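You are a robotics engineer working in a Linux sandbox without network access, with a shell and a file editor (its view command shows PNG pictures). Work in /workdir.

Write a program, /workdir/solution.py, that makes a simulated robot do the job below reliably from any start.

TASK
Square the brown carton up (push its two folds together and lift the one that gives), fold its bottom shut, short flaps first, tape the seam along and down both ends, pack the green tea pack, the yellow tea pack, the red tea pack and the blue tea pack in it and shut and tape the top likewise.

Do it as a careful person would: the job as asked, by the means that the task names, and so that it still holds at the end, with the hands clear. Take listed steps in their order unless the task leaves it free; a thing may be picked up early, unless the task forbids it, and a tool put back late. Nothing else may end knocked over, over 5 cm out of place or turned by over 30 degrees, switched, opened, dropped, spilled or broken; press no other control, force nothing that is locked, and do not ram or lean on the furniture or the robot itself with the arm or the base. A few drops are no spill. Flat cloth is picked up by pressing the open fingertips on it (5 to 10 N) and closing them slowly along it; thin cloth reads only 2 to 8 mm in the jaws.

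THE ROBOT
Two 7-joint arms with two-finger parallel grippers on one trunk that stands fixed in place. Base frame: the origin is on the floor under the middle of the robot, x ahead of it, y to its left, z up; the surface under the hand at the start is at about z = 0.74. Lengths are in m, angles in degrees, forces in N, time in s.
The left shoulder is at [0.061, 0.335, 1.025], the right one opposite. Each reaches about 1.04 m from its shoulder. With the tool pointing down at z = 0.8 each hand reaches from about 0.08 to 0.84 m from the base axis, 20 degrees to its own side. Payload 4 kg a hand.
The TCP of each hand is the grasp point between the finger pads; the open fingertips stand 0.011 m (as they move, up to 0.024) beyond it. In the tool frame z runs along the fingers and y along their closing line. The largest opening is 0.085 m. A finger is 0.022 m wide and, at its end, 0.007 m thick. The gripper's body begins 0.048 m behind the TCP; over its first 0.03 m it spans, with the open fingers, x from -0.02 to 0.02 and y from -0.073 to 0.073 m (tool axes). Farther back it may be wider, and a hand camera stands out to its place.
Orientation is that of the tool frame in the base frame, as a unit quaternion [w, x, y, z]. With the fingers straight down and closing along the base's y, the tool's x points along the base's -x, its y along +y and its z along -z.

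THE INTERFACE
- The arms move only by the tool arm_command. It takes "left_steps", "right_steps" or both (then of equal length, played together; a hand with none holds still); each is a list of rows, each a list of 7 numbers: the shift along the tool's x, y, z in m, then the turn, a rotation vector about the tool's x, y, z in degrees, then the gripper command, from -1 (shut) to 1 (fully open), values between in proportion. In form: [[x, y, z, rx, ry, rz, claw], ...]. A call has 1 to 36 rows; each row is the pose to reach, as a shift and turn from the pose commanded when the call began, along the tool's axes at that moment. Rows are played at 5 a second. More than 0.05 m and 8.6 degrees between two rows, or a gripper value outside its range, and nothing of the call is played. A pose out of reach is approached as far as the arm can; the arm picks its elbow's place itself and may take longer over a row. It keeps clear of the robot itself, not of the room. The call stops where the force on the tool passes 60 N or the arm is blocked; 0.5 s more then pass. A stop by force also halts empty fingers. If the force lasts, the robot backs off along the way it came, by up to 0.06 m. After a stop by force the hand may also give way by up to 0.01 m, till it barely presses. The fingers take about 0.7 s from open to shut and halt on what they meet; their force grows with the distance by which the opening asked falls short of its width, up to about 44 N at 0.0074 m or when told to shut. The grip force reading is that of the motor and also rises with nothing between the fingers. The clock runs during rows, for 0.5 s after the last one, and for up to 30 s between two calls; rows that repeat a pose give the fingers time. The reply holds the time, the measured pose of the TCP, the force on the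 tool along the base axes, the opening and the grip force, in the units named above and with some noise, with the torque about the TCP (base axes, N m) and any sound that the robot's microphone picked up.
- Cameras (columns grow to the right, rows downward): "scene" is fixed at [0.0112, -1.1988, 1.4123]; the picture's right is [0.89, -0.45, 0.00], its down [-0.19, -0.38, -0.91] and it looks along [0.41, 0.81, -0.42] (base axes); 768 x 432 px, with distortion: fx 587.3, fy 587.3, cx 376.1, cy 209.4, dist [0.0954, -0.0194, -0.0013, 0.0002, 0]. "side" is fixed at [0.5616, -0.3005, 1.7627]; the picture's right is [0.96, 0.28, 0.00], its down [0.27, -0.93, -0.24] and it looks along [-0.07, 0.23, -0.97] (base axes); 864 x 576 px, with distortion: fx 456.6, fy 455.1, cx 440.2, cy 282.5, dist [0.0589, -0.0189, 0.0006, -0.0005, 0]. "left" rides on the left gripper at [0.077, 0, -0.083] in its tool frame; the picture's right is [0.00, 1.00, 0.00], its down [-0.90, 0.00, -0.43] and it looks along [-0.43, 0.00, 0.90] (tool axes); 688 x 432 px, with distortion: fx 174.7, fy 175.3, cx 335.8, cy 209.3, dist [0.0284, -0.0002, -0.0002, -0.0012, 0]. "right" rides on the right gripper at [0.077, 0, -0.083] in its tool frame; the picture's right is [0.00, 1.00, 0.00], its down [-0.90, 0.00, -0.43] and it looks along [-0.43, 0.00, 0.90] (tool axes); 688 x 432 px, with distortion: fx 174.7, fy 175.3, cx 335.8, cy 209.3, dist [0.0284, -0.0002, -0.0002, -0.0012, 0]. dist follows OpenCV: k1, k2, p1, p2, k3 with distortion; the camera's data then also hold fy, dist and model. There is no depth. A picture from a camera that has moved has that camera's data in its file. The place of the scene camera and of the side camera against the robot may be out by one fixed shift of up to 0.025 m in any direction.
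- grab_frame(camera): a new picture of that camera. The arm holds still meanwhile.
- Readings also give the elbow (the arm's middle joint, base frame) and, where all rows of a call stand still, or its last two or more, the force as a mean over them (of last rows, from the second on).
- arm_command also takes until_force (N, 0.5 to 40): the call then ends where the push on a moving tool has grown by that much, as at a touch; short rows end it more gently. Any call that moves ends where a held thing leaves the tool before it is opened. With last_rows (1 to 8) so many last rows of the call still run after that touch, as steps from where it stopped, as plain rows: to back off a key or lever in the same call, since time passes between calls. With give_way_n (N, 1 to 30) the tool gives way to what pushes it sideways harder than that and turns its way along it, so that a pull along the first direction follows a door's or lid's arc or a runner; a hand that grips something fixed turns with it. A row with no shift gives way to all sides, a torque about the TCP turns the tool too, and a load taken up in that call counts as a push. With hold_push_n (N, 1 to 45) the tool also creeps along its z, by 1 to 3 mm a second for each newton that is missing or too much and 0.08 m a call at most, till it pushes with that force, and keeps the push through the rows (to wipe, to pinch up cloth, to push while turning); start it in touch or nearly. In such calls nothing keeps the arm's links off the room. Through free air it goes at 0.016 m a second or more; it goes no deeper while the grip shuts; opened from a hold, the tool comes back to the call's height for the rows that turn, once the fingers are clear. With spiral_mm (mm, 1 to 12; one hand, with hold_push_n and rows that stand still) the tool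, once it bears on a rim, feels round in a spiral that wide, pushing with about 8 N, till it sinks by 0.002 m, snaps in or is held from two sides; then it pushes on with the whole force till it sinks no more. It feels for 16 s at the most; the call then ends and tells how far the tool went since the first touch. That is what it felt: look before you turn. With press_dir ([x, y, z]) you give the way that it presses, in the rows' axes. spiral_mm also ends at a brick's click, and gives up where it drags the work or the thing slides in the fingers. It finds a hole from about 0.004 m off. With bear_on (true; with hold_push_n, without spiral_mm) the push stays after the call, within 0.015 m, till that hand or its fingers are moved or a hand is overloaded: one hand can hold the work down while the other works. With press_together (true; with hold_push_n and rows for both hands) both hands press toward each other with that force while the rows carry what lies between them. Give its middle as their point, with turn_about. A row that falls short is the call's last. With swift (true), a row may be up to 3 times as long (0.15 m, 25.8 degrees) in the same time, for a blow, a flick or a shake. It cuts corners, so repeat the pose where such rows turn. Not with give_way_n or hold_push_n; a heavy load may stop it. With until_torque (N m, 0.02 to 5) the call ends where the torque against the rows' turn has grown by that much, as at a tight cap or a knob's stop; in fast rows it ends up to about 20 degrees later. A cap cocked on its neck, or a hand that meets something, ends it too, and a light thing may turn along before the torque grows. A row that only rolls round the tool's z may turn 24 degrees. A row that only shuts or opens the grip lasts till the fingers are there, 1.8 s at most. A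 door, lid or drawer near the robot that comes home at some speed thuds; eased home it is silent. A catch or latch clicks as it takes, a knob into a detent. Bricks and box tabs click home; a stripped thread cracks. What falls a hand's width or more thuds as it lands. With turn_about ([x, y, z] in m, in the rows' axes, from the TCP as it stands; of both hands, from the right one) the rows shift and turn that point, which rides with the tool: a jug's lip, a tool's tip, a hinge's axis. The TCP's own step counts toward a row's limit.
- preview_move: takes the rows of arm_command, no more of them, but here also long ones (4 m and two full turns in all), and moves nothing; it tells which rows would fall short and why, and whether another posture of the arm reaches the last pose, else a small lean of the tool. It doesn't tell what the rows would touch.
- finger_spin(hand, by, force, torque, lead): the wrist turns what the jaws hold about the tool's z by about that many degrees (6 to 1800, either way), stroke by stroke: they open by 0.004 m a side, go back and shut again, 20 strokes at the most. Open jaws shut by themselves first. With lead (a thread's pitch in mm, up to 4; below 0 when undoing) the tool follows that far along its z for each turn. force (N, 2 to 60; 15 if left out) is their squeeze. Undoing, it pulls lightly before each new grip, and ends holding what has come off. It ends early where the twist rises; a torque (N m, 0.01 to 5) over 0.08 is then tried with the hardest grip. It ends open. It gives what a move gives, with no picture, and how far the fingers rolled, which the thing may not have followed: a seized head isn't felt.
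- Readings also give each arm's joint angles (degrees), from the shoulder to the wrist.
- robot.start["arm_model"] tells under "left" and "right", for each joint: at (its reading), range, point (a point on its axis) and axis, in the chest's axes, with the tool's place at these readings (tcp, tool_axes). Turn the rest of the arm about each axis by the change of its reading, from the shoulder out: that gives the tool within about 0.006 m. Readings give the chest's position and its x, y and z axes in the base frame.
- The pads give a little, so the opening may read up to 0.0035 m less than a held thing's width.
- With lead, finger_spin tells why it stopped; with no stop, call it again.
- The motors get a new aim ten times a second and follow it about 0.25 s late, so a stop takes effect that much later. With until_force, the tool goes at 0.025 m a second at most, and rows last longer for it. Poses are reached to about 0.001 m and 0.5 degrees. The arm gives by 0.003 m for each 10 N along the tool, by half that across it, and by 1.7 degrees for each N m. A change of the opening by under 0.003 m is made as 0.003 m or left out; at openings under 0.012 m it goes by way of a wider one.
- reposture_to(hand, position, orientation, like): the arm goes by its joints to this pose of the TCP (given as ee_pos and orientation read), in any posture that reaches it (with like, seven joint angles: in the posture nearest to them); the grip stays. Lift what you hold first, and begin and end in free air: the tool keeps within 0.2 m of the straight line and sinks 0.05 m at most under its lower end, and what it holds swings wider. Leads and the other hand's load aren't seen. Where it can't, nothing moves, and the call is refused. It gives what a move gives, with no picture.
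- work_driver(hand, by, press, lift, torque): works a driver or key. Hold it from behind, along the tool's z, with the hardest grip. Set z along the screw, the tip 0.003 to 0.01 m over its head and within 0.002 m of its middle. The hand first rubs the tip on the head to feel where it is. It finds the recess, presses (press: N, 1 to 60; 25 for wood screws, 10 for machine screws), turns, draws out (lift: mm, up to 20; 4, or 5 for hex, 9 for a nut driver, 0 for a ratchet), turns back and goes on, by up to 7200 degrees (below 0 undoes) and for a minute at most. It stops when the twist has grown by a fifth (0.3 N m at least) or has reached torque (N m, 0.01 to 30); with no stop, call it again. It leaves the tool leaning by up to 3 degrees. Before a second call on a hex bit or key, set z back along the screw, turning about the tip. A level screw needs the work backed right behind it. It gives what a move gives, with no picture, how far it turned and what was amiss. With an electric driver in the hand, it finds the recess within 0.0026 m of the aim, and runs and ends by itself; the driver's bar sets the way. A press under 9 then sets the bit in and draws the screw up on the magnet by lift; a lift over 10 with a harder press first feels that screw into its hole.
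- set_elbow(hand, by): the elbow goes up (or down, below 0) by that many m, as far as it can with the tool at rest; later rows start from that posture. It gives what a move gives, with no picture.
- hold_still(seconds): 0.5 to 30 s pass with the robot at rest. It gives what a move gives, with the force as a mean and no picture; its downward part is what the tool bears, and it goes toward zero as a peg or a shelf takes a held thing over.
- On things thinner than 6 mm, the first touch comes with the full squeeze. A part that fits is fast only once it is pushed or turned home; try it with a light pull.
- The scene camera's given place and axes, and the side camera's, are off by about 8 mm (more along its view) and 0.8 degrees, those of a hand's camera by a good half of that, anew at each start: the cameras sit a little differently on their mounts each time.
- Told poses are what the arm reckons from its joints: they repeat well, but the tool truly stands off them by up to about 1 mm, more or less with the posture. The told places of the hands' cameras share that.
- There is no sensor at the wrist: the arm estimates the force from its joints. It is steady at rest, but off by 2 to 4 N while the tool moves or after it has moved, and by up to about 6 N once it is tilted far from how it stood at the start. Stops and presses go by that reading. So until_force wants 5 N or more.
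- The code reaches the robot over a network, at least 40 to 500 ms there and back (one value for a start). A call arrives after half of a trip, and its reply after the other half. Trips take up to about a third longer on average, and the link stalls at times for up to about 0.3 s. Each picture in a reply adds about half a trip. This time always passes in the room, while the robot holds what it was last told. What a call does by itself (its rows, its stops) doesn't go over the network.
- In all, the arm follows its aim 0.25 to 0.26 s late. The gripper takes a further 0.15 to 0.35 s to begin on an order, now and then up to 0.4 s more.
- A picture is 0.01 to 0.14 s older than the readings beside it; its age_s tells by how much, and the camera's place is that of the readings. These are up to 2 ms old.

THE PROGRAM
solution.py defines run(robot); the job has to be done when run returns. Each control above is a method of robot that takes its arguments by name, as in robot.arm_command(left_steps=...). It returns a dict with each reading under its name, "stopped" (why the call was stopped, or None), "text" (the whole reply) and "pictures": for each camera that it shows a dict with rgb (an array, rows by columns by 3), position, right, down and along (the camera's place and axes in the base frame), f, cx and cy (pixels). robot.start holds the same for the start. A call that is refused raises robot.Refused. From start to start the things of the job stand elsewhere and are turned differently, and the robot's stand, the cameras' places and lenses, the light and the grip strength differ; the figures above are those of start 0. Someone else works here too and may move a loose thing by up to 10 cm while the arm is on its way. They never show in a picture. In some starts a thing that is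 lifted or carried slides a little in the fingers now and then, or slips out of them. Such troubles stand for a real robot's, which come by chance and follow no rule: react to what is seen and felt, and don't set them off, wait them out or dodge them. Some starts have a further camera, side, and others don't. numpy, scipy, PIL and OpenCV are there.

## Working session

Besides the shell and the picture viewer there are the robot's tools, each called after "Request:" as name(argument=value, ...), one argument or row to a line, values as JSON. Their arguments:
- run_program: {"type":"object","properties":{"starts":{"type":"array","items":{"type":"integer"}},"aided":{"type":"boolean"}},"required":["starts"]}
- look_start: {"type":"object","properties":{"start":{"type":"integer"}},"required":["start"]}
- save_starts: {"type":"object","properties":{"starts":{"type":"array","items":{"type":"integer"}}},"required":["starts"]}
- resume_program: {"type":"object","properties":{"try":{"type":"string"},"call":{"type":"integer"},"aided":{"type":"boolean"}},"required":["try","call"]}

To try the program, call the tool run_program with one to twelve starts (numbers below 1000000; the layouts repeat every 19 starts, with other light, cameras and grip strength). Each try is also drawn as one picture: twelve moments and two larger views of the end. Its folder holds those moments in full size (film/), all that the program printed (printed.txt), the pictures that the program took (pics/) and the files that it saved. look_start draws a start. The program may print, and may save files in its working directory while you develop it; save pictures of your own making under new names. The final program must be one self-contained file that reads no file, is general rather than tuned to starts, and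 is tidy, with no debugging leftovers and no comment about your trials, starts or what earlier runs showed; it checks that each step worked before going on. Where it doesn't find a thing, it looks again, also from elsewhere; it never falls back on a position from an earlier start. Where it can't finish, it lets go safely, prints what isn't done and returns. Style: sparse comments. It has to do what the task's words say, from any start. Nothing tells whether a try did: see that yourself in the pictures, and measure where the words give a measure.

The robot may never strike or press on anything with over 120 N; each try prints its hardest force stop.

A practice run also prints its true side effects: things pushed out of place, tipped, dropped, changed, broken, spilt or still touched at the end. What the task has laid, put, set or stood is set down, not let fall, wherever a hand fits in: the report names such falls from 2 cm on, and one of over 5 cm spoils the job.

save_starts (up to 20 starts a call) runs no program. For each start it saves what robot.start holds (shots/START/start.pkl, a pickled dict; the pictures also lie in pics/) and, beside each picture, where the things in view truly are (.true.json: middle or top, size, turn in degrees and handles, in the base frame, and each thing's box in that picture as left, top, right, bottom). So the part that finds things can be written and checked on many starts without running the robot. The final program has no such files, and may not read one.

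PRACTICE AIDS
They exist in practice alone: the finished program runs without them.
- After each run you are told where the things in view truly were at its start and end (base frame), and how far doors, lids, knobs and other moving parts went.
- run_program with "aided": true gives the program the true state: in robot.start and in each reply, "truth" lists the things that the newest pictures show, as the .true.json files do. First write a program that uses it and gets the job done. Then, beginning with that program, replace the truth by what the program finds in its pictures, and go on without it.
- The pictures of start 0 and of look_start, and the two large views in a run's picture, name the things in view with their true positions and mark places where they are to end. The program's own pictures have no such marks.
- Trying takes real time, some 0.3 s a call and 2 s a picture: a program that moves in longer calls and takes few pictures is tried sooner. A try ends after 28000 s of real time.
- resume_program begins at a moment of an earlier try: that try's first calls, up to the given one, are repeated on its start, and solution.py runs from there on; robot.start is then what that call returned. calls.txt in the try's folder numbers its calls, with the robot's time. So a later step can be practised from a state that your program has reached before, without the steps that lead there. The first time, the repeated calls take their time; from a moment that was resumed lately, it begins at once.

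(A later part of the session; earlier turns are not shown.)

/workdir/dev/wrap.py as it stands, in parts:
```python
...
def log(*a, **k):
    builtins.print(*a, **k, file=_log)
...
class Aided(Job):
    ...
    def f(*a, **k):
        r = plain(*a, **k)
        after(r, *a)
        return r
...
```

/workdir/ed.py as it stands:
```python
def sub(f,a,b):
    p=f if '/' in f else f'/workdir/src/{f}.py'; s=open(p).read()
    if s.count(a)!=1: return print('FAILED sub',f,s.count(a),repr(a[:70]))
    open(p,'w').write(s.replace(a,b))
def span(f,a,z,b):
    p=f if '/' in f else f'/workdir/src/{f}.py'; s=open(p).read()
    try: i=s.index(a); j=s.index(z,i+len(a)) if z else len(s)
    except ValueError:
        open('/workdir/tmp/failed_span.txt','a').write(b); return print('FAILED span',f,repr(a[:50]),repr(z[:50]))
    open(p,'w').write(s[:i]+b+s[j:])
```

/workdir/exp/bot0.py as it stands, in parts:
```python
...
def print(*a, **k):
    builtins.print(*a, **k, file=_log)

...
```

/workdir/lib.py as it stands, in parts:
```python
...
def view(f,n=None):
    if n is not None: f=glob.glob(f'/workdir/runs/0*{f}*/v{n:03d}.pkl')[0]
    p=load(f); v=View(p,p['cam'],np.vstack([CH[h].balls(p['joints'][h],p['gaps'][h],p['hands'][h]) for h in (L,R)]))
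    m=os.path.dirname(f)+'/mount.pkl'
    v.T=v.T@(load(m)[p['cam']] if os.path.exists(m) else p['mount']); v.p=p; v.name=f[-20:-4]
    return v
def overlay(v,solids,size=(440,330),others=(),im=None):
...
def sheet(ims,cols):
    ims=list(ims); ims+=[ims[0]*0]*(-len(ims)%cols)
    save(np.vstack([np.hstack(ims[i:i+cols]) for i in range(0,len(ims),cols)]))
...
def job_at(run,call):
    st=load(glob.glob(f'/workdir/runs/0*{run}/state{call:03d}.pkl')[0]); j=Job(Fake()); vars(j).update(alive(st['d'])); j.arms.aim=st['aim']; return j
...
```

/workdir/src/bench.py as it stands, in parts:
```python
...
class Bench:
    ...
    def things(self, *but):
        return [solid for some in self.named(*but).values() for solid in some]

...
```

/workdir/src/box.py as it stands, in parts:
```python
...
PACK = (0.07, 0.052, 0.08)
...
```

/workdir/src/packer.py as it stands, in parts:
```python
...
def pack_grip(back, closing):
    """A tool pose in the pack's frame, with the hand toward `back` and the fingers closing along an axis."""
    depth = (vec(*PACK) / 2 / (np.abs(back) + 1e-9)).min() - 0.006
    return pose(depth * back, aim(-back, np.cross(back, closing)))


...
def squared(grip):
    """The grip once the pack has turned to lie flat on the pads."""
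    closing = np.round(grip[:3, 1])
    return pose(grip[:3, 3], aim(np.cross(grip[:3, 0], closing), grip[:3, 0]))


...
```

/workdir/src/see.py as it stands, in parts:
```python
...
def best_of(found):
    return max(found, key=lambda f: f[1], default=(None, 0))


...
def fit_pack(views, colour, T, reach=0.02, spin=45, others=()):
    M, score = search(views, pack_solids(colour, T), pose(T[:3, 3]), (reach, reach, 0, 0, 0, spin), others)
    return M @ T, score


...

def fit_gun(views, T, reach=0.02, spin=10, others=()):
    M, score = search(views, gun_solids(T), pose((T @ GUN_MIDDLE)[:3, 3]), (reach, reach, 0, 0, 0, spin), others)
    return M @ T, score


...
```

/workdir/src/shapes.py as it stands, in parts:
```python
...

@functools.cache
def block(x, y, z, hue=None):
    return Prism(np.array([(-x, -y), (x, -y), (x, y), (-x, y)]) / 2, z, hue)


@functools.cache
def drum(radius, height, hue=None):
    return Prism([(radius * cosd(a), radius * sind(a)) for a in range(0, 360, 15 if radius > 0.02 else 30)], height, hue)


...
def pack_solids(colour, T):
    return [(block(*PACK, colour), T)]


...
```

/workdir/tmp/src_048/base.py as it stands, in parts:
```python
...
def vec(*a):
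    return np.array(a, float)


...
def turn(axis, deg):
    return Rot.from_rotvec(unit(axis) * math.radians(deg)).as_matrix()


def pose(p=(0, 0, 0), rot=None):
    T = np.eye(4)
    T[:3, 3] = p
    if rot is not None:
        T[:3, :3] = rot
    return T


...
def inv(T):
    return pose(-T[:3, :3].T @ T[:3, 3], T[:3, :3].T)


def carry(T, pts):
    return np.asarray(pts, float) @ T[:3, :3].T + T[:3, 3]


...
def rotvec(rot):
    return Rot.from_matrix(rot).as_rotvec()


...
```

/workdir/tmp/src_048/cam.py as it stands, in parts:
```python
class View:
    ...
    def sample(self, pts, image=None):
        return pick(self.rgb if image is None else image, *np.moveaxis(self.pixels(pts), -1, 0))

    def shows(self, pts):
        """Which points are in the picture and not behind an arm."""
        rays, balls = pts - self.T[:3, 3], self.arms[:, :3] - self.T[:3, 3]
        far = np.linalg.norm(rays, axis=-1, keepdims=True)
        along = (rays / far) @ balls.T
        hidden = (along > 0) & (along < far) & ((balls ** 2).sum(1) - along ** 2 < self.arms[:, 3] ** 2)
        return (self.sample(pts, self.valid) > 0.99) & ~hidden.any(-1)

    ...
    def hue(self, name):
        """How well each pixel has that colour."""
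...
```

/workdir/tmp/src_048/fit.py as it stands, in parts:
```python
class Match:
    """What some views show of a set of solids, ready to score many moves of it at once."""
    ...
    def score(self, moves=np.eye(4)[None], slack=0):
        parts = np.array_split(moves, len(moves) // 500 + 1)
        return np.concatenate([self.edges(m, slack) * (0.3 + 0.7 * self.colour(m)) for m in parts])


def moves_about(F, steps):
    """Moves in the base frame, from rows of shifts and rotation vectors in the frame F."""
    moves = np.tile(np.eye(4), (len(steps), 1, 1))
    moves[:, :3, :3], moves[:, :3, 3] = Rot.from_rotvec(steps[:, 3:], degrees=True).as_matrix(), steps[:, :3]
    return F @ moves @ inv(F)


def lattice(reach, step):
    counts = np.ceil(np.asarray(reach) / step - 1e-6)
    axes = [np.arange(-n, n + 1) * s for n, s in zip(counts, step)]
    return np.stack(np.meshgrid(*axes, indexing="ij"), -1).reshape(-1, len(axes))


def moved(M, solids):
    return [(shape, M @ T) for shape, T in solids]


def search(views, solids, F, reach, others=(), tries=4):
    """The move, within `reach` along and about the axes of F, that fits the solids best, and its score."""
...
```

```bash
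cd /workdir; ./sm
```

```text
runs/053_start10 surv lay_ open squa roll fold leng tape cros roll roll stow stow stow stow stow stow stow stow stow stow stow stow stow stow stow stow | repost 11 cpu 96
   min score box 0.25 pack 0.38 gun 0.41 heldgun 0.45 heldpack 0.19 stowed 0.34 sweep 0.36 ################
   17 ~ room 0.27 end 0.24 foot 0.70 packs 0.021 gun [ 0.516 -0.546] 17 g 0.39,0.06 y 0.33,0.16 r 0.58,0.08 b 0.49,0.13
   200 ~ box 0.25 0.432 -0.242 y-98.9 w90.0 f[0 0 0 0]  err 0.3 3.5 y-0.9 w0.0
   244 ~ held pack red 0.32 [ 0.  -0.5 30.4] [27.7 -0.  -0. ]
   252 !! stow the red tea pack slid in the fingers
   258 !! stow the red tea pack is not where it was
   272 ~ FOUND red [0.559 0.102 0.78 ] [0. 0. 1.]  err 1.0mm 0.0
   308 ~ held pack red 0.32 [-0.   4.2 26.8] [29.7 -0.  -0. ]
   312 312 [549] carrying:29 R:e0,1,-2 F2,-2,0 g61.6 >heard: thud >stopped in row 4 (right hand): the held thing left the tool; the commanded pose is now the measured one
   314 !! stow the red tea pack slipped out of the fingers
   328 ~ MOVED blue [0.488 0.126 0.78 ] [0.467 0.077 0.78 ] err 0.4mm 0.0
   328 ~ FOUND red [ 0.462 -0.035  0.78 ] [0. 0. 1.]  err 0.4mm 0.0
   346 ~ held pack red 0.33 [-0.  -5.8 27.5] [38.6 -0.  -0. ]
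   354 !! stow the red tea pack slid in the fingers
   356 356 [639] let_go:5 L:F0,1,0 g85.2 R:e-11,0,-13 F-3,1,-2 g85.2 m0 >right hand out of reach, approached as far as the arm can: row 3 (row 3: joint 5, 6 at its end (1 is at 
   360 !! stow the red tea pack is not where it was
   378 ~ FOUND red [ 0.49  -0.033  0.766] [0. 1. 0.]  err 1.4mm -0.0
   384 ~ pack red 0.39 err 3.2mm -0.0
   393 ~ held pack red 0.25 [  0.    1.3 -11.5] [-26.4  -0.    0. ]
   403 !! stow the red tea pack is not where it was
   421 ~ FOUND red [ 0.452 -0.053  0.78 ] [0. 0. 1.]  err 0.9mm 0.0
   437 ~ held pack red 0.32 [ 0.   1.4 24.1] [30.  0.  0.]
   445 !! stow the red tea pack slid in the fingers
   451 !! stow the red tea pack is not where it was
   459 END ['packing the red tea pack', 'packing the blue tea pack', 'folding its top', 'taping its top']
runs/053_start11 surv lay_ open squa roll fold leng tape cros roll roll stow stow stow stow stow stow stow fold leng tape | repost 6 cpu 104
   min score box 0.23 pack 0.37 gun 0.47 heldgun 0.50 heldpack 0.26 stowed 0.33 sweep 0.27 ################ ################
   17 ~ room 0.27 end 0.24 foot 0.70 packs -0.013 gun [ 0.468 -0.544] 23 g 0.39,0.04 y 0.51,0.14 r 0.50,0.03 b 0.38,0.14
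   270 !! stow the blue tea pack is not in its place in the carton
   309 !! stow the blue tea pack is not to be seen
   338 ~ FOUND blue [ 0.39  -0.275  0.787] [0. 0. 1.] in err 1.2mm 0.0
   435 END []
runs/053_start17 surv lay_ open squa roll fold leng tape cros roll roll stow stow stow stow stow stow stow stow stow stow fold leng tape | repost 18 cpu 83
   min score box 0.24 pack 0.42 gun 0.48 heldgun 0.47 heldpack 0.27 stowed 0.29 sweep 0.29 ################ ################
   17 ~ room 0.31 end 0.19 foot 0.76 packs -0.052 gun [ 0.529 -0.597] 1 g 0.37,-0.01 y 0.64,-0.01 r 0.50,0.04 b 0.63,0.10
   193 !! stow the green tea pack is not where it was
   211 ~ FOUND green [ 0.377 -0.073  0.78 ] [0. 0. 1.]  err 1.6mm 0.0
   271 ~ held pack red 0.33 [ 0.   6.6 29.1] [32.2  0.   0. ]
   279 !! stow the red tea pack slid in the fingers
   285 !! stow the red tea pack is not where it was
   305 ~ FOUND red [0.54  0.078 0.78 ] [0. 0. 1.]  err 1.7mm 0.0
   323 ~ box 0.25 0.431 -0.308 y-96.7 w90.0 f[-3 0 0 0]  err 1.2 -3.7 y1.6 w-0.1
   367 ~ box 0.25 0.432 -0.311 y-98.5 w90.0 f[-3 0 0 0]  err 4.0 -2.7 y-0.4 w-0.1
   475 END []
runs/053_start19 surv lay_ open squa roll fold leng tape cros roll roll stow stow stow stow leng stow stow stow stow stow stow fold leng tape | repost 7 cpu 102
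   min score box 0.26 pack 0.44 gun 0.51 heldgun 0.39 heldpack 0.28 stowed 0.24 sweep 0.36 ################ ################
   17 ~ room 0.27 end 0.19 foot 0.69 packs -0.052 gun [ 0.467 -0.57 ] 1 g 0.37,-0.01 y 0.36,0.12 r 0.50,0.02 b 0.63,0.01
   140 ~ held gun True 0.40 [-4.6  3.   1.9] [ -0.1 -11.7  -0.3]
   185 ~ BUMP ('gun', 0.494, -0.566, 0.769, 1)
   189 !! stow the green tea pack is not where it was
   203 ~ FOUND green [ 0.317 -0.005  0.78 ] [0. 0. 1.]  err 1.6mm 0.0
   241 ~ box 0.26 0.438 -0.310 y-96.7 w90.0 f[90 90 90 90]  err 30.7 10.5 y0.5 w-0.1
   248 !! stow the yellow tea pack is not in its place in the carton
   254 !! turn_lengthwise things are not as the last step should have left them
   283 ~ FOUND yellow [ 0.463 -0.368  0.787] [0. 0. 1.] in err 2.0mm 0.0
   299 !! stow the red tea pack slipped out of the fingers
   326 ~ FOUND red [0.501 0.019 0.78 ] [0. 0. 1.]  err 0.9mm 0.0
   453 ~ held gun True 0.50 [-5.8  1.2 -4. ] [ -0.1 -13.8   0.6]
   468 END []
runs/053_start35 surv lay_ open squa roll fold leng tape cros roll roll stow stow stow stow stow stow stow stow stow stow stow stow stow stow stow stow stow | repost 16 cpu 94
   min score box 0.25 pack 0.43 gun 0.48 heldgun 0.45 heldpack 0.14 stowed 0.31 sweep 0.37 ################
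   17 ~ room 0.22 end 0.24 foot 0.64 packs -0.028 gun [ 0.431 -0.523] 9 g 0.25,0.16 y 0.56,0.13 r 0.24,0.01 b 0.38,0.08
   175 ~ MOVED gun [ 0.4319 -0.5222] [ 0.4344 -0.5206]
   182 ~ BUMP ('gun', 0.455, -0.516, 0.769, 11)
   264 ~ held pack red 0.32 [-0.   1.4 22.8] [31.8 -0.   0. ]
   272 !! stow the red tea pack slid in the fingers
   278 !! stow the red tea pack is not where it was
   296 ~ FOUND red [0.26  0.054 0.78 ] [0. 0. 1.]  err 0.9mm 0.0
   314 ~ held pack red 0.35 [-0.   0.7 22.6] [31.2  0.  -0. ]
   322 !! stow the red tea pack slid in the fingers
   328 !! stow the red tea pack is not where it was
   346 ~ FOUND red [0.276 0.096 0.78 ] [0. 0. 1.]  err 0.4mm 0.0
   364 ~ held pack red 0.33 [-0.  -1.2 25.9] [38.3 -0.  -0. ]
   372 !! stow the red tea pack slid in the fingers
   378 !! stow the red tea pack is not where it was
   396 ~ FOUND red [0.263 0.075 0.766] [0. 1. 0.]  err 0.9mm -0.0
   504 END ['packing the red tea pack', 'packing the blue tea pack', 'folding its top', 'taping its top']
runs/053_start37 surv lay_ open squa roll fold leng tape cros roll roll stow stow stow stow stow fold leng tape tape | repost 9 cpu 66
   min score box 0.24 pack 0.34 gun 0.50 heldgun 0.25 heldpack 0.27 stowed 0.34 sweep 0.38 ################ ################
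   17 ~ room 0.32 end 0.24 foot 0.78 packs -0.034 gun [ 0.58  -0.522] 7 g 0.35,0.01 y 0.53,0.14 r 0.63,0.18 b 0.60,0.04
   218 ~ box 0.24 0.434 -0.245 y-97.4 w90.0 f[0 -3 0 -3]  err -3.1 1.1 y0.1 w-0.2
   343 ~ held gun True 0.25 [-8.2 -0.  26.9] [ 0.  -2.7 -0. ]
   348 ~ held gun True 0.52 [-6.3  1.  28.4] [0.  0.1 0.7]
   352 ~ held gun True 0.48 [-6.3  1.4 27.2] [ 0.  -0.2  0.5]
   358 !! tape the tape gun slid in the fingers
   426 END []
runs/053_start45 surv clea open squa roll fold leng tape seek tape cros roll roll stow stow stow stow stow stow stow stow stow stow stow stow stow stow stow stow stow | repost 25 cpu 98
   min score box 0.24 pack 0.14 gun 0.47 heldgun 0.50 heldpack 0.21 stowed 0.33 sweep 0.30 ################
   17 ~ room 0.22 end 0.24 foot 0.64 packs -0.013 gun [ 0.431 -0.522] 9 g 0.44,0.03 y 0.56,0.14 r 0.56,0.03 b 0.33,0.08
   123 !! tape the tape gun slipped out of the fingers
   212 ~ BUMP ('gun', 0.427, -0.4, 0.769, -4)
   230 ~ BUMP ('gun', 0.427, -0.406, 0.771, -4)
   231 231 [504] handle:5 L:e4,7,-1 F2,13,1 g61.3 R:e6,-8,17 F6,-13,42 g60.8 
   232 232 [506] handle:6 L:F0,0,-2 g60.5 R:e2,1,16 F1,2,42 g58.1 
   232 ~ BUMP ('gun', 0.416, -0.426, 0.769, -1)
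   306 !! stow the red tea pack is not where it was
   326 ~ FOUND red [0.501 0.054 0.78 ] [0. 0. 1.]  err 1.0mm 0.0
   342 ~ held pack red 0.32 [ 0.   1.6 22.1] [31.6  0.   0. ]
   350 350 [782] set_down:6 R:e-12,-1,-19 F1,-1,0 g82.1 m0 >right hand out of reach, approached as far as the arm can: row 2 (row 2: joint 5, 6 at its end (1 is at the shoulder)
   350 !! stow a pose was out of reach
   352 352 [785] let_go:5 L:F0,-1,-1 g85.3 R:e-25,-2,-38 F1,0,0 g84.8 m0 >right hand out of reach, approached as far as the arm can: row 1 (row 1: joint 5, 6 at its end (1 is at
   368 ~ FOUND red [0.452 0.054 0.78 ] [0. 0. 1.]  err 0.5mm 0.0
   386 ~ held pack red 0.34 [ 0.   1.  24.7] [33.6  0.  -0. ]
   396 !! stow the red tea pack slid in the fingers
   398 398 [913] let_go:5 L:F0,1,0 g85.3 R:e-15,-1,-20 F0,-1,1 g84.8 m0 >right hand out of reach, approached as far as the arm can: row 3 (row 3: joint 5, 6 at its end (1 is at 
   402 !! stow the red tea pack is not where it was
   421 ~ FOUND red [0.403 0.054 0.78 ] [0. 0. 1.]  err 0.4mm 0.0
   439 ~ held pack red 0.33 [ 0.   1.8 25.3] [34.7  0.  -0. ]
   447 !! stow the red tea pack slid in the fingers
   453 ~ pack red 0.14 err 16.0mm -90.0
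   459 !! stow the fingers missed the red tea pack
   465 ~ pack red 0.19 err 19.0mm -90.0
   471 !! stow the fingers missed the red tea pack
   477 ~ pack red 0.17 err 18.7mm -90.0
   483 !! stow the fingers missed the red tea pack
   489 ~ pack red 0.19 err 18.7mm -90.0
   495 !! stow the fingers missed the red tea pack
   501 ~ pack red 0.17 err 18.8mm -90.0
   507 !! stow the fingers missed the red tea pack
   513 ~ pack red 0.18 err 18.8mm -90.0
   519 !! stow the fingers missed the red tea pack
   525 END ['packing the red tea pack', 'packing the blue tea pack', 'folding its top', 'taping its top']
```

```bash
cd /workdir && cat > tmp/pairs.py <<'E'
from lib import *
import re
def pairs(pat):
    for d in sorted(glob.glob(f'/workdir/runs/{pat}')):
        call=0; ns=sorted(int(f[-7:-4]) for f in glob.glob(d+'/v*.pkl')); st=0
        for l in open(d+'/log.txt'):
            if l[:1].isdigit(): call=int(l.split()[0])
            if l.startswith('=='): st=int(l.split()[4])
            if l.startswith('~ held pack'):
                i=ns.index(call+2)
                yield d[-11:].lstrip('/0'),st,l.split()[3],ns[i-2:i+1],l.strip()[12:]
def case(run,st,c,ns):
    j=job_at(run,st); v0,va,vb=[view(run,n) for n in ns]; h=va.hand
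    F,s=fit_pack([v0],c,j.packs[c],0.015,15,j.things(c))
    tool=va.p['hands'][h]; grip=squared(inv(F)@tool)
    return va,vb,tool,vb.p['hands'][h],grip,F
E
cat > tmp/t.py <<'E'
exec(open('/workdir/tmp/pairs.py').read())
P=list(pairs('053*')); print(len(P))
ims=[]
for run,st,c,ns,l in [p for p in P if p[2]=='red'][:1]+[p for p in P if p[2]=='red' and '35' in p[0]][:1]:
    va,vb,t1,t2,grip,F=case(run,st,c,ns)
    solids=pack_solids(c,t2@inv(grip))
    first=t2@pose(rot=turn(Y,-30))@inv(t2); M,s=search([vb],moved(first,solids),t2,(0.02, 0, 0.02, 0, 5, 0))
    f2=t2@pose(rot=turn(Y,30))@inv(t2); M2,s2=search([vb],moved(f2,solids),t2,(0.02, 0, 0.02, 0, 5, 0))
    print(l,Match([vb],solids).score(),s,s2)
    ims+=[overlay(va,pack_solids(c,t1@inv(grip)),(300,250)),overlay(vb,solids,(300,250)),overlay(vb,moved(M@first if s>s2 else M2@f2,solids),(300,250))]
sheet(ims,3)
E
./py tmp/t.py
```

```text
45
red 0.32 [ 0.  -0.5 30.4] [27.7 -0.  -0. ] [0.1625] 0.2680803106113234 0.24790958304645833
red 0.32 [-0.   1.4 22.8] [31.8 -0.   0. ] [0.3069] 0.5792278867102396 0.2978865320263396
```

View /workdir/tmp/a.png

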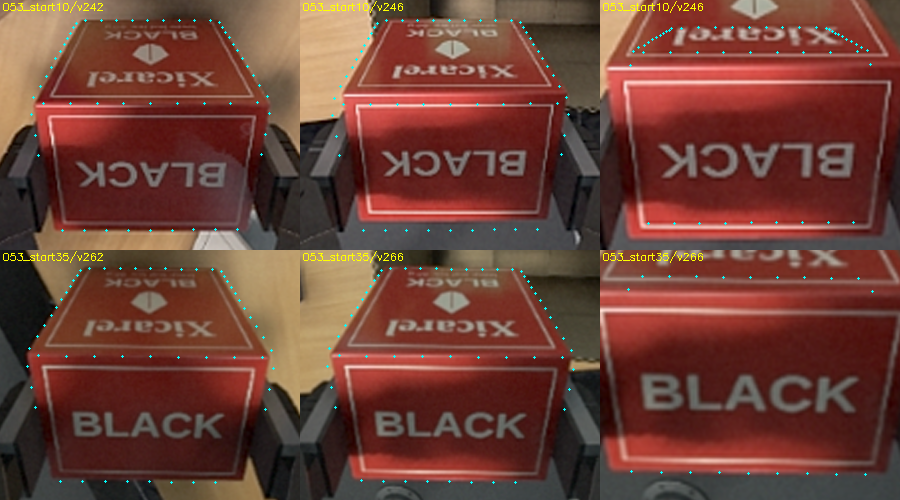

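```bash
cd /workdir && cat > tmp/e.py <<'E'
from ed import *
sub('see','''def fit_gun(''','''def track_pack(first, F, view, T, tool):
    """Follows the print of the pack that `first` shows at F; in `view` it is held in the tool, near T."""
    def marks(shot, poses, blur):
        light = np.log(shot.rgb.mean(2, dtype=np.float32) + 14)
        blur *= shot.K[0, 0] / math.dist(shot.T[:3, 3], poses[:, :3, 3].mean(0))
        light = np.tanh(8 * (cv2.GaussianBlur(light, (0, 0), blur) - cv2.GaussianBlur(light, (0, 0), 3 * blur)))
        values = np.array([shot.sample(carry(P, pts), light) for P in poses])
        values -= values.mean(1, keepdims=True)
        return values / (np.linalg.norm(values, axis=1, keepdims=True) + 1e-9)

    rays = np.random.default_rng(0).uniform(-1, 1, (3000, 3))
    normals = np.trunc(rays / np.abs(rays).max(1, keepdims=True))
    pts = np.where(normals, normals, 0.93 * rays / np.abs(rays).max(1, keepdims=True)) * PACK / 2
    pts = pts[np.all([shot.shows(carry(P, pts)) & (((carry(inv(P), shot.T[:3, 3]) - pts) * normals).sum(1) > 0.015)
                      for shot, P in ((first, F), (view, T))], 0)]
    if len(pts) < 50:
        return T, 0
    reach = vec(0.021, 0, 0.021, 0, 30, 0)
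    for size in (0.003, 0.0015, 0.0007):
        step = np.repeat((size, 1300 * size), 3)
        poses = moves_about(tool, lattice(reach, step)) @ T
        likeness = marks(view, poses, max(0.001, 0.6 * size)) @ marks(first, F[None], max(0.001, 0.6 * size))[0]
        T, reach = poses[likeness.argmax()], step * (1.5, 0.5, 1.5, 0, 1.5, 0)
    return T, likeness.max()


def fit_gun(''')
E
./py tmp/e.py; cat > tmp/t.py <<'E'
exec(open('/workdir/tmp/pairs.py').read())
import time
P=list(pairs('053*'))+list(pairs('049*'))+list(pairs('050*'))+list(pairs('048*'))
t0=time.time(); out=[]
for run,st,c,ns,l in P:
    try: va,vb,t1,t2,grip,F=case(run,st,c,ns)
    except Exception as e: print('x',run,e); continue
    if run.startswith('48'):
        j=job_at(run,st); v0=va; F,s=fit_pack([v0],c,j.packs[c],0.015,15,j.things(c)); grip=squared(inv(F)@t1); grip=pack_grip(Z,np.round(grip[:3,1]))
    else: v0=view(run,ns[0])
    T,s=track_pack(v0,F,vb,t2@inv(grip),t2); E=inv(t2)@T@grip
    out.append('%s %d %s %.2f %s %.0f'%(run.replace('_start',':'),ns[2],c[0],s,','.join('%.0f'%x for x in 1000*E[:3,3]),np.degrees(rotvec(E[:3,:3]))[1]))
for i in range(0,len(out),4): print(' | '.join(out[i:i+4]))
print((time.time()-t0)/len(P))
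E
./py tmp/t.py
```

```text
53:10 202 g 0.66 -0,-0,0 -1 | 53:10 224 y 0.68 -1,1,1 -1 | 53:10 246 r 0.59 0,2,5 -2 | 53:10 290 r 0.65 -3,1,1 -1
53:10 310 r 0.56 -1,1,-0 -2 | 53:10 348 r 0.28 -19,1,-21 -2 | 53:10 395 r 0.35 21,-2,17 -3 | 53:10 439 r 0.31 -24,-1,5 -15
53:11 199 g 0.63 -1,1,1 1 | 53:11 221 y 0.59 -1,1,0 -2 | 53:11 243 r 0.65 -1,-1,-0 -2 | 53:11 265 b 0.63 -1,-1,2 4
53:17 229 g 0.65 -1,1,1 -1 | 53:17 251 y 0.31 -7,-1,-11 -27 | 53:17 273 r 0.60 -2,-1,1 -1 | 53:17 325 r 0.63 -1,-1,2 -0
53:17 347 b 0.75 -2,-1,0 -1 | 53:17 369 b 0.64 -2,1,1 0 | 53:19 221 g 0.61 -0,-0,-0 -2 | 53:19 243 y 0.62 -0,0,4 1
53:19 344 r 0.59 -1,0,1 5 | 53:19 366 b 0.67 1,1,4 0 | 53:35 198 g 0.65 0,-0,1 -1 | 53:35 222 y 0.75 0,1,1 0
53:35 244 y 0.64 -1,1,1 -2 | 53:35 266 r 0.61 -0,-0,1 -1 | 53:35 316 r 0.67 -0,1,1 -0 | 53:35 366 r 0.65 -1,1,1 -1
53:35 416 r 0.83 -1,-0,2 -1 | 53:35 436 r 0.89 -1,-0,-0 0 | 53:35 456 r 0.87 -1,-1,1 -1 | 53:35 476 r 0.87 -1,0,1 0
53:35 496 r 0.86 -1,-1,1 -1 | 53:37 198 g 0.56 -3,-0,4 5 | 53:37 220 y 0.75 -0,-0,1 -1 | 53:37 244 r 0.79 -1,1,1 -1
53:37 266 r 0.72 -1,-1,2 -0 | 53:37 288 b 0.34 -20,-1,17 -32 | 53:45 35 g 0.77 -2,-0,1 0 | 53:45 248 g 0.56 -2,1,2 -0
53:45 272 y 0.50 -19,-1,11 -25 | 53:45 294 y 0.55 -1,1,0 -2 | 53:45 344 r 0.58 -0,0,0 -1 | 53:45 388 r 0.56 -2,0,1 0
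53:45 441 r 0.20 -23,-0,22 23 | 49:20 232 g 0.82 -2,0,2 -1 | 49:20 261 g 0.88 0,-0,10 -10 | 49:20 283 g 0.60 0,1,1 -1
49:20 350 y 0.40 -11,1,17 38 | 49:20 370 y 0.46 -16,2,-6 -30 | 50:20 463 r 0.79 -1,1,3 2 | 48:20 186 g 0.61 -1,0,2 -0
48:20 205 y 0.70 -1,1,2 -1 | 48:20 224 r 0.59 -1,1,-1 -1 | 48:20 243 b 0.57 -2,1,3 0 | 48:22 195 g 0.63 0,1,1 -1
48:22 214 y 0.68 0,1,2 -1 | 48:22 233 r 0.58 -0,0,-1 -1 | 48:22 252 b 0.39 -15,-2,-8 24 | 48:22 269 b 0.38 -17,2,17 -25
48:24 224 g 0.72 -1,1,9 -1 | 48:24 243 y 0.60 -1,-1,3 -2 | 48:24 260 y 0.72 -2,0,3 -0 | 48:24 315 r 0.77 -4,-1,8 1
48:24 336 r 0.63 -3,-1,2 -1 | 48:24 355 b 0.71 -3,-1,2 -1 | 48:24 375 b 0.63 -2,-0,2 -1 | 48:25 200 g 0.69 -2,1,1 -1
48:25 219 y 0.83 -1,1,7 -0 | 48:25 238 r 0.63 -2,0,3 0 | 48:25 257 b 0.36 -20,-1,-13 -6 | 48:25 274 b 0.64 -2,0,3 -1
48:26 201 g 0.54 2,2,7 -9 | 48:26 222 y 0.79 -1,2,2 -0 | 48:26 241 y 0.66 1,1,3 -2 | 48:26 262 r 0.58 -1,1,1 -1
48:26 281 b 0.61 -0,1,4 -0 | 48:27 200 g 0.61 -1,-0,3 -1 | 48:27 219 y 0.27 -27,-2,-0 33 | 48:27 238 y 0.58 -0,1,2 1
48:27 257 r 0.29 -11,1,9 34 | 48:27 308 b 0.35 -12,1,13 -21 | 48:33 32 g 0.75 -1,1,1 -0 | 48:33 51 r 0.73 -1,2,1 -1
48:33 240 g 0.38 -24,-3,25 -22 | 48:33 259 y 0.51 -2,0,2 -1 | 48:33 278 r 0.76 -1,-0,1 -0 | 48:33 299 b 0.73 -2,1,1 0
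48:33 318 b 0.30 15,0,14 -32
0.687963483038913
```

```bash
cd /workdir && cat > tmp/e.py <<'E'
from ed import *
span('see','''    reach = vec(0.021, 0, 0.021, 0, 30, 0)''','''

def fit_gun(''','''
    def ranked(start, reach, size):
        poses = moves_about(tool, lattice(reach, np.repeat((size, 1500 * size), 3))) @ start
        likeness = marks(view, poses) @ known
        return [(poses[k], likeness[k]) for k in np.argsort(-likeness)[:30]]

    def refined(found):
        for size in (0.0012, 0.0012, 0.0006, 0.0003):
            found = ranked(found[0], size * vec(1, 1, 1, 0, 1500, 0), size)[0]
        return found

    known = marks(first, F[None])[0]
    return best_of(map(refined, [(T, 0)] + ranked(T, (0.02, 0, 0.024, 0, 30, 0), 0.002)))
''')
span('see','''    def marks(shot, poses, blur):''','''        values -= values''','''    @functools.cache
    def fine(shot):
        light = np.log(shot.rgb.mean(2, dtype=np.float32) + 14)
        blur = 0.0009 * shot.K[0, 0] / math.dist(shot.T[:3, 3], (F if shot is first else T)[:3, 3])
        return np.tanh(8 * (cv2.GaussianBlur(light, (0, 0), blur) - cv2.GaussianBlur(light, (0, 0), 2.5 * blur)))

    def marks(shot, poses):
        values = np.array([shot.sample(carry(P, pts), fine(shot)) for P in poses])
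''')
E
./py tmp/e.py; ./py tmp/t.py
```

```text
53:10 202 g 0.76 -0,0,0 -1 | 53:10 224 y 0.74 -2,1,1 -0 | 53:10 246 r 0.68 0,1,5 -3 | 53:10 290 r 0.70 -3,1,1 -1
53:10 310 r 0.65 -1,1,0 -1 | 53:10 348 r 0.60 -1,1,4 -1 | 53:10 395 r 0.50 8,0,1 -27 | 53:10 439 r 0.46 -7,1,14 5
53:11 199 g 0.68 -1,1,1 -0 | 53:11 221 y 0.67 -1,0,-1 -2 | 53:11 243 r 0.71 -1,-1,0 -2 | 53:11 265 b 0.63 -1,-1,1 -1
53:17 229 g 0.72 -1,1,0 -1 | 53:17 251 y 0.61 0,0,0 -2 | 53:17 273 r 0.67 -2,-1,1 -1 | 53:17 325 r 0.70 -1,-1,1 -0
53:17 347 b 0.78 -3,-1,1 -0 | 53:17 369 b 0.73 -2,0,1 -0 | 53:19 221 g 0.66 -0,-0,-0 -1 | 53:19 243 y 0.66 -0,-0,3 1
53:19 344 r 0.64 -1,1,0 -1 | 53:19 366 b 0.72 1,1,4 -0 | 53:35 198 g 0.73 0,-0,1 -1 | 53:35 222 y 0.75 -0,1,2 0
53:35 244 y 0.69 -1,1,1 -1 | 53:35 266 r 0.68 -0,-0,1 -1 | 53:35 316 r 0.74 -0,1,1 -0 | 53:35 366 r 0.73 -0,1,1 -1
53:35 416 r 0.85 -1,0,1 -1 | 53:35 436 r 0.90 -1,-0,0 -0 | 53:35 456 r 0.88 -1,-1,1 -0 | 53:35 476 r 0.88 -1,0,1 -0
53:35 496 r 0.87 -1,-1,1 -1 | 53:37 198 g 0.69 -1,-0,0 -1 | 53:37 220 y 0.79 -0,0,1 -1 | 53:37 244 r 0.80 -1,1,1 -1
53:37 266 r 0.78 -0,-1,1 -0 | 53:37 288 b 0.71 -1,1,1 -1 | 53:45 35 g 0.79 -2,-0,1 0 | 53:45 248 g 0.66 -1,1,1 -1
53:45 272 y 0.49 -17,-1,8 -25 | 53:45 294 y 0.64 -1,2,-0 -1 | 53:45 344 r 0.67 -0,0,0 -1 | 53:45 388 r 0.64 -1,0,0 -1
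53:45 441 r 0.40 -0,1,0 0 | 49:20 232 g 0.85 -1,0,1 -1 | 49:20 261 g 0.86 2,0,7 -12 | 49:20 283 g 0.68 1,1,1 -1
49:20 350 y 0.44 -11,1,13 28 | 49:20 370 y 0.51 2,1,-3 -3 | 50:20 463 r 0.78 -1,1,3 3 | 48:20 186 g 0.68 -1,0,2 -0
48:20 205 y 0.73 -1,1,2 -1 | 48:20 224 r 0.67 -1,1,-1 -1 | 48:20 243 b 0.68 -2,1,1 -0 | 48:22 195 g 0.69 0,0,1 -1
48:22 214 y 0.74 0,1,2 -0 | 48:22 233 r 0.65 -0,-0,-1 -1 | 48:22 252 b 0.74 -1,1,3 -27 | 48:22 269 b 0.67 -0,0,3 -1
48:24 224 g 0.77 -1,1,9 -1 | 48:24 243 y 0.67 -1,-1,3 -1 | 48:24 260 y 0.75 -2,0,2 0 | 48:24 315 r 0.80 -3,-1,8 1
48:24 336 r 0.70 -3,-1,2 -1 | 48:24 355 b 0.72 -3,-1,2 -1 | 48:24 375 b 0.70 -1,0,2 -1 | 48:25 200 g 0.76 -2,1,2 -1
48:25 219 y 0.84 -1,1,7 -0 | 48:25 238 r 0.74 -1,0,2 -1 | 48:25 257 b 0.67 -0,2,3 -26 | 48:25 274 b 0.74 -2,0,2 -1
48:26 201 g 0.53 1,2,8 -8 | 48:26 222 y 0.80 -1,2,2 -1 | 48:26 241 y 0.71 1,1,3 -2 | 48:26 262 r 0.70 -2,1,2 -1
48:26 281 b 0.68 -0,1,3 -1 | 48:27 200 g 0.67 -1,0,2 -1 | 48:27 219 y 0.50 8,-1,-9 -23 | 48:27 238 y 0.62 -0,0,2 -0
48:27 257 r 0.50 -2,1,-0 -1 | 48:27 308 b 0.67 -1,1,2 -1 | 48:33 32 g 0.78 -1,1,1 0 | 48:33 51 r 0.78 -1,2,1 -1
48:33 240 g 0.71 -0,1,2 -1 | 48:33 259 y 0.57 -2,0,2 -1 | 48:33 278 r 0.81 -1,0,1 -0 | 48:33 299 b 0.76 -2,1,1 0
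48:33 318 b 0.72 -1,1,4 -1
1.4108084185739582
```

```bash
cd /workdir && cat > tmp/t2.py <<'E'
exec(open('/workdir/tmp/pairs.py').read())
P=list(pairs('053*'))+list(pairs('049*')); a=[];b=[]
for run,st,c,ns,l in P:
    if (run[-2:],ns[2]) not in (('10',395),('10',439),('45',272),('45',441),('20',350),('20',370)): continue
    va,vb,t1,t2,grip,F=case(run,st,c,ns); v0=view(run,ns[0])
    T,s=track_pack(v0,F,vb,t2@inv(grip),t2)
    a.append(overlay(v0,pack_solids(c,F),(220,220))); b.append(overlay(vb,pack_solids(c,T),(220,220)))
sheet(a+b,6)
E
./py tmp/t2.py
```

```text
(no output)
```

View /workdir/tmp/a.png

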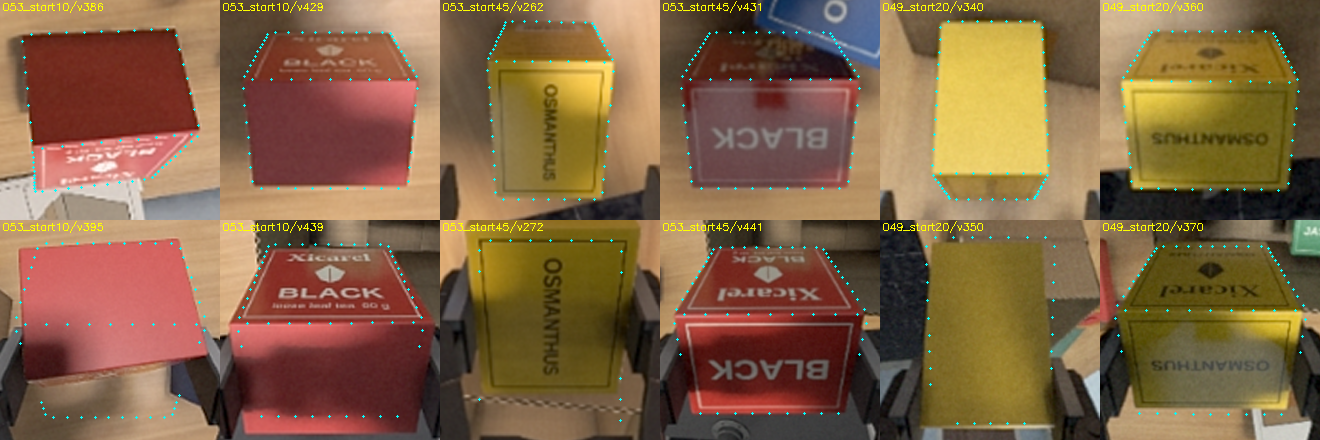

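```bash
cd /workdir && cat > tmp/e.py <<'E'
from ed import *
span('see','''def track_pack(''','''def fit_gun(''','''def likeness(first, F, view, T):
    """A measure, for poses near T in `view`, of how much a pack looks as it does at F in the first view."""
''')
span('see','''def likeness(''','''def fit_gun(''','''def track_pack(colour, first, F, view, T, tool):
    """Follows the print and outline of a pack from F in the first view to near T, where the tool holds it."""
    def detail(shot, P):
        layers = np.dstack([8 * np.log(shot.rgb.mean(2, dtype=np.float32) + 14), 6 * shot.hue(colour)])
        blur = 0.0009 * shot.K[0, 0] / math.dist(shot.T[:3, 3], P[:3, 3])
        wide = cv2.GaussianBlur(layers, (0, 0), 2.5 * blur)
        return np.tanh(cv2.GaussianBlur(layers, (0, 0), blur) - wide)

    def marks(shot, image, poses):
        values = np.array([shot.sample(carry(P, pts), image)[used] for P in poses])
        return values / (np.linalg.norm(values, axis=1, keepdims=True) + 1e-9)

    def ranked(start, reach, size):
        poses = moves_about(tool, lattice(reach, np.repeat((size, 1500 * size), 3))) @ start
        likeness = marks(view, now, poses) @ known
        return [(poses[k], likeness[k]) for k in np.argsort(-likeness)[:30]]

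    def refined(found):
        for size in (0.0012, 0.0012, 0.0006, 0.0003):
            found = ranked(found[0], size * vec(1, 1, 1, 0, 1500, 0), size)[0]
        return found

    rays = np.random.default_rng(0).uniform(-1, 1, (3000, 3))
    rays /= np.abs(rays).max(1, keepdims=True)
    normals = np.trunc(rays)
    pts = np.where(normals, normals, 1.12 * rays) * PACK / 2
    pts = pts[np.all([shot.shows(carry(P, pts)) & (((carry(inv(P), shot.T[:3, 3]) - pts) * normals).sum(1) > 0.015)
                      for shot, P in ((first, F), (view, T))], 0)]
    used = np.column_stack([np.median(np.abs(pts) / PACK, 1) < 0.46, np.full(len(pts), True)])
    known, now = marks(first, detail(first, F), [F])[0], detail(view, T)
    return best_of(map(refined, [(T, 0)] + ranked(T, (0.02, 0, 0.024, 0, 36, 0), 0.002)))


''')
E
./py tmp/e.py; sed -i 's/track_pack(v0/track_pack(c,v0/' tmp/t.py tmp/t2.py; sed -i "s/+list(pairs('048\*'))//" tmp/t.py; ./py tmp/t.py; ./py tmp/t2.py
```

```text
53:10 202 g 0.62 0,0,-0 0 | 53:10 224 y 0.49 -1,1,1 -1 | 53:10 246 r 0.63 -0,1,5 -2 | 53:10 290 r 0.62 -3,1,1 0
53:10 310 r 0.68 -1,1,1 -2 | 53:10 348 r 0.55 -1,1,5 0 | 53:10 395 r 0.53 2,1,8 -14 | 53:10 439 r 0.50 -1,1,1 1
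53:11 199 g 0.53 -0,1,0 1 | 53:11 221 y 0.52 -2,0,1 -2 | 53:11 243 r 0.58 -1,-1,0 -1 | 53:11 265 b 0.52 -0,-1,-0 -2
53:17 229 g 0.53 -0,1,0 -0 | 53:17 251 y 0.45 -1,0,2 -1 | 53:17 273 r 0.68 -1,-1,0 -1 | 53:17 325 r 0.56 -1,-1,1 0
53:17 347 b 0.63 -2,-1,-0 -1 | 53:17 369 b 0.50 -2,0,0 -0 | 53:19 221 g 0.57 -1,-0,1 -0 | 53:19 243 y 0.65 -1,0,3 1
53:19 344 r 0.67 -0,-0,0 -1 | 53:19 366 b 0.41 2,1,2 -2 | 53:35 198 g 0.67 0,-0,1 1 | 53:35 222 y 0.64 -2,1,7 0
53:35 244 y 0.55 -1,1,1 -1 | 53:35 266 r 0.54 -0,-0,1 -1 | 53:35 316 r 0.59 0,1,1 -0 | 53:35 366 r 0.62 0,1,0 0
53:35 416 r 0.82 -0,0,1 -0 | 53:35 436 r 0.84 -0,-0,-0 0 | 53:35 456 r 0.84 -0,-1,0 0 | 53:35 476 r 0.83 -1,0,1 0
53:35 496 r 0.84 -0,-1,0 0 | 53:37 198 g 0.61 -1,0,0 -0 | 53:37 220 y 0.62 -1,0,2 1 | 53:37 244 r 0.75 -1,0,1 -1
53:37 266 r 0.73 0,-1,1 1 | 53:37 288 b 0.54 1,1,-1 -0 | 53:45 35 g 0.66 -2,-0,2 0 | 53:45 248 g 0.59 -1,1,2 1
53:45 272 y 0.34 4,-1,19 -36 | 53:45 294 y 0.53 -1,1,1 -2 | 53:45 344 r 0.53 -0,0,0 -0 | 53:45 388 r 0.52 -2,-0,0 -0
53:45 441 r 0.39 -0,1,0 -1 | 49:20 232 g 0.71 -1,0,1 -0 | 49:20 261 g 0.79 -1,-0,11 -10 | 49:20 283 g 0.60 1,1,1 0
49:20 350 y 0.67 6,-1,6 -12 | 49:20 370 y 0.37 -0,1,2 3 | 50:20 463 r 0.63 -1,1,3 -0
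1.5755322774251301
```

View /workdir/tmp/a.png

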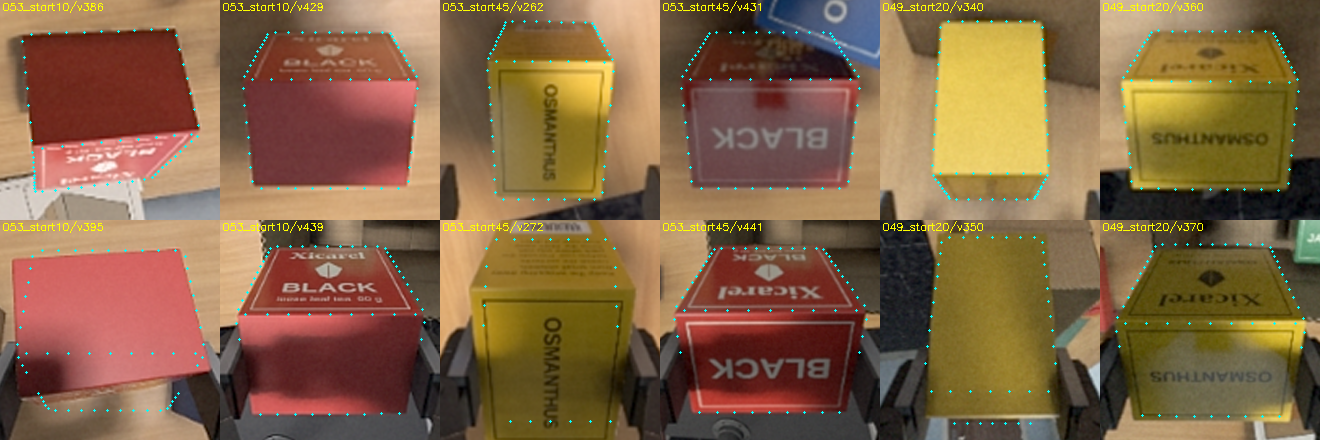

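```bash
cd /workdir && cat > tmp/t2.py <<'E'
exec(open('/workdir/tmp/pairs.py').read())
P=list(pairs('053*'))+list(pairs('049*')); a=[];b=[]
for run,st,c,ns,l in P:
    if (run[-2:],ns[2]) not in (('10',395),('45',272),('20',350)): continue
    va,vb,t1,t2,grip,F=case(run,st,c,ns); v0=view(run,ns[0]); print(l,vb.p['gaps'])
    m=lambda v:np.uint8(255*np.dstack([v.hue(c)]*3))
    a+=[overlay(vb,pack_solids(c,t2@inv(grip)),(220,220)),overlay(va,pack_solids(c,t1@inv(grip)),(220,220))]; b+=[overlay(vb,pack_solids(c,t2@inv(grip)),(220,220),im=m(vb)),overlay(v0,pack_solids(c,F),(220,220),im=m(v0))]
sheet(a+b,6)
E
./py tmp/t2.py
```

```text
red 0.25 [  0.    1.3 -11.5] [-26.4  -0.    0. ] {'left': 0.0852, 'right': 0.0732}
yellow 0.27 [-1.1  0.  -2.6] [-0.  0.  0.] {'left': 0.0508, 'right': 0.0821}
yellow 0.45 [0. 0. 0.] [0. 0. 0.] {'left': 0.0847, 'right': 0.0513}
```

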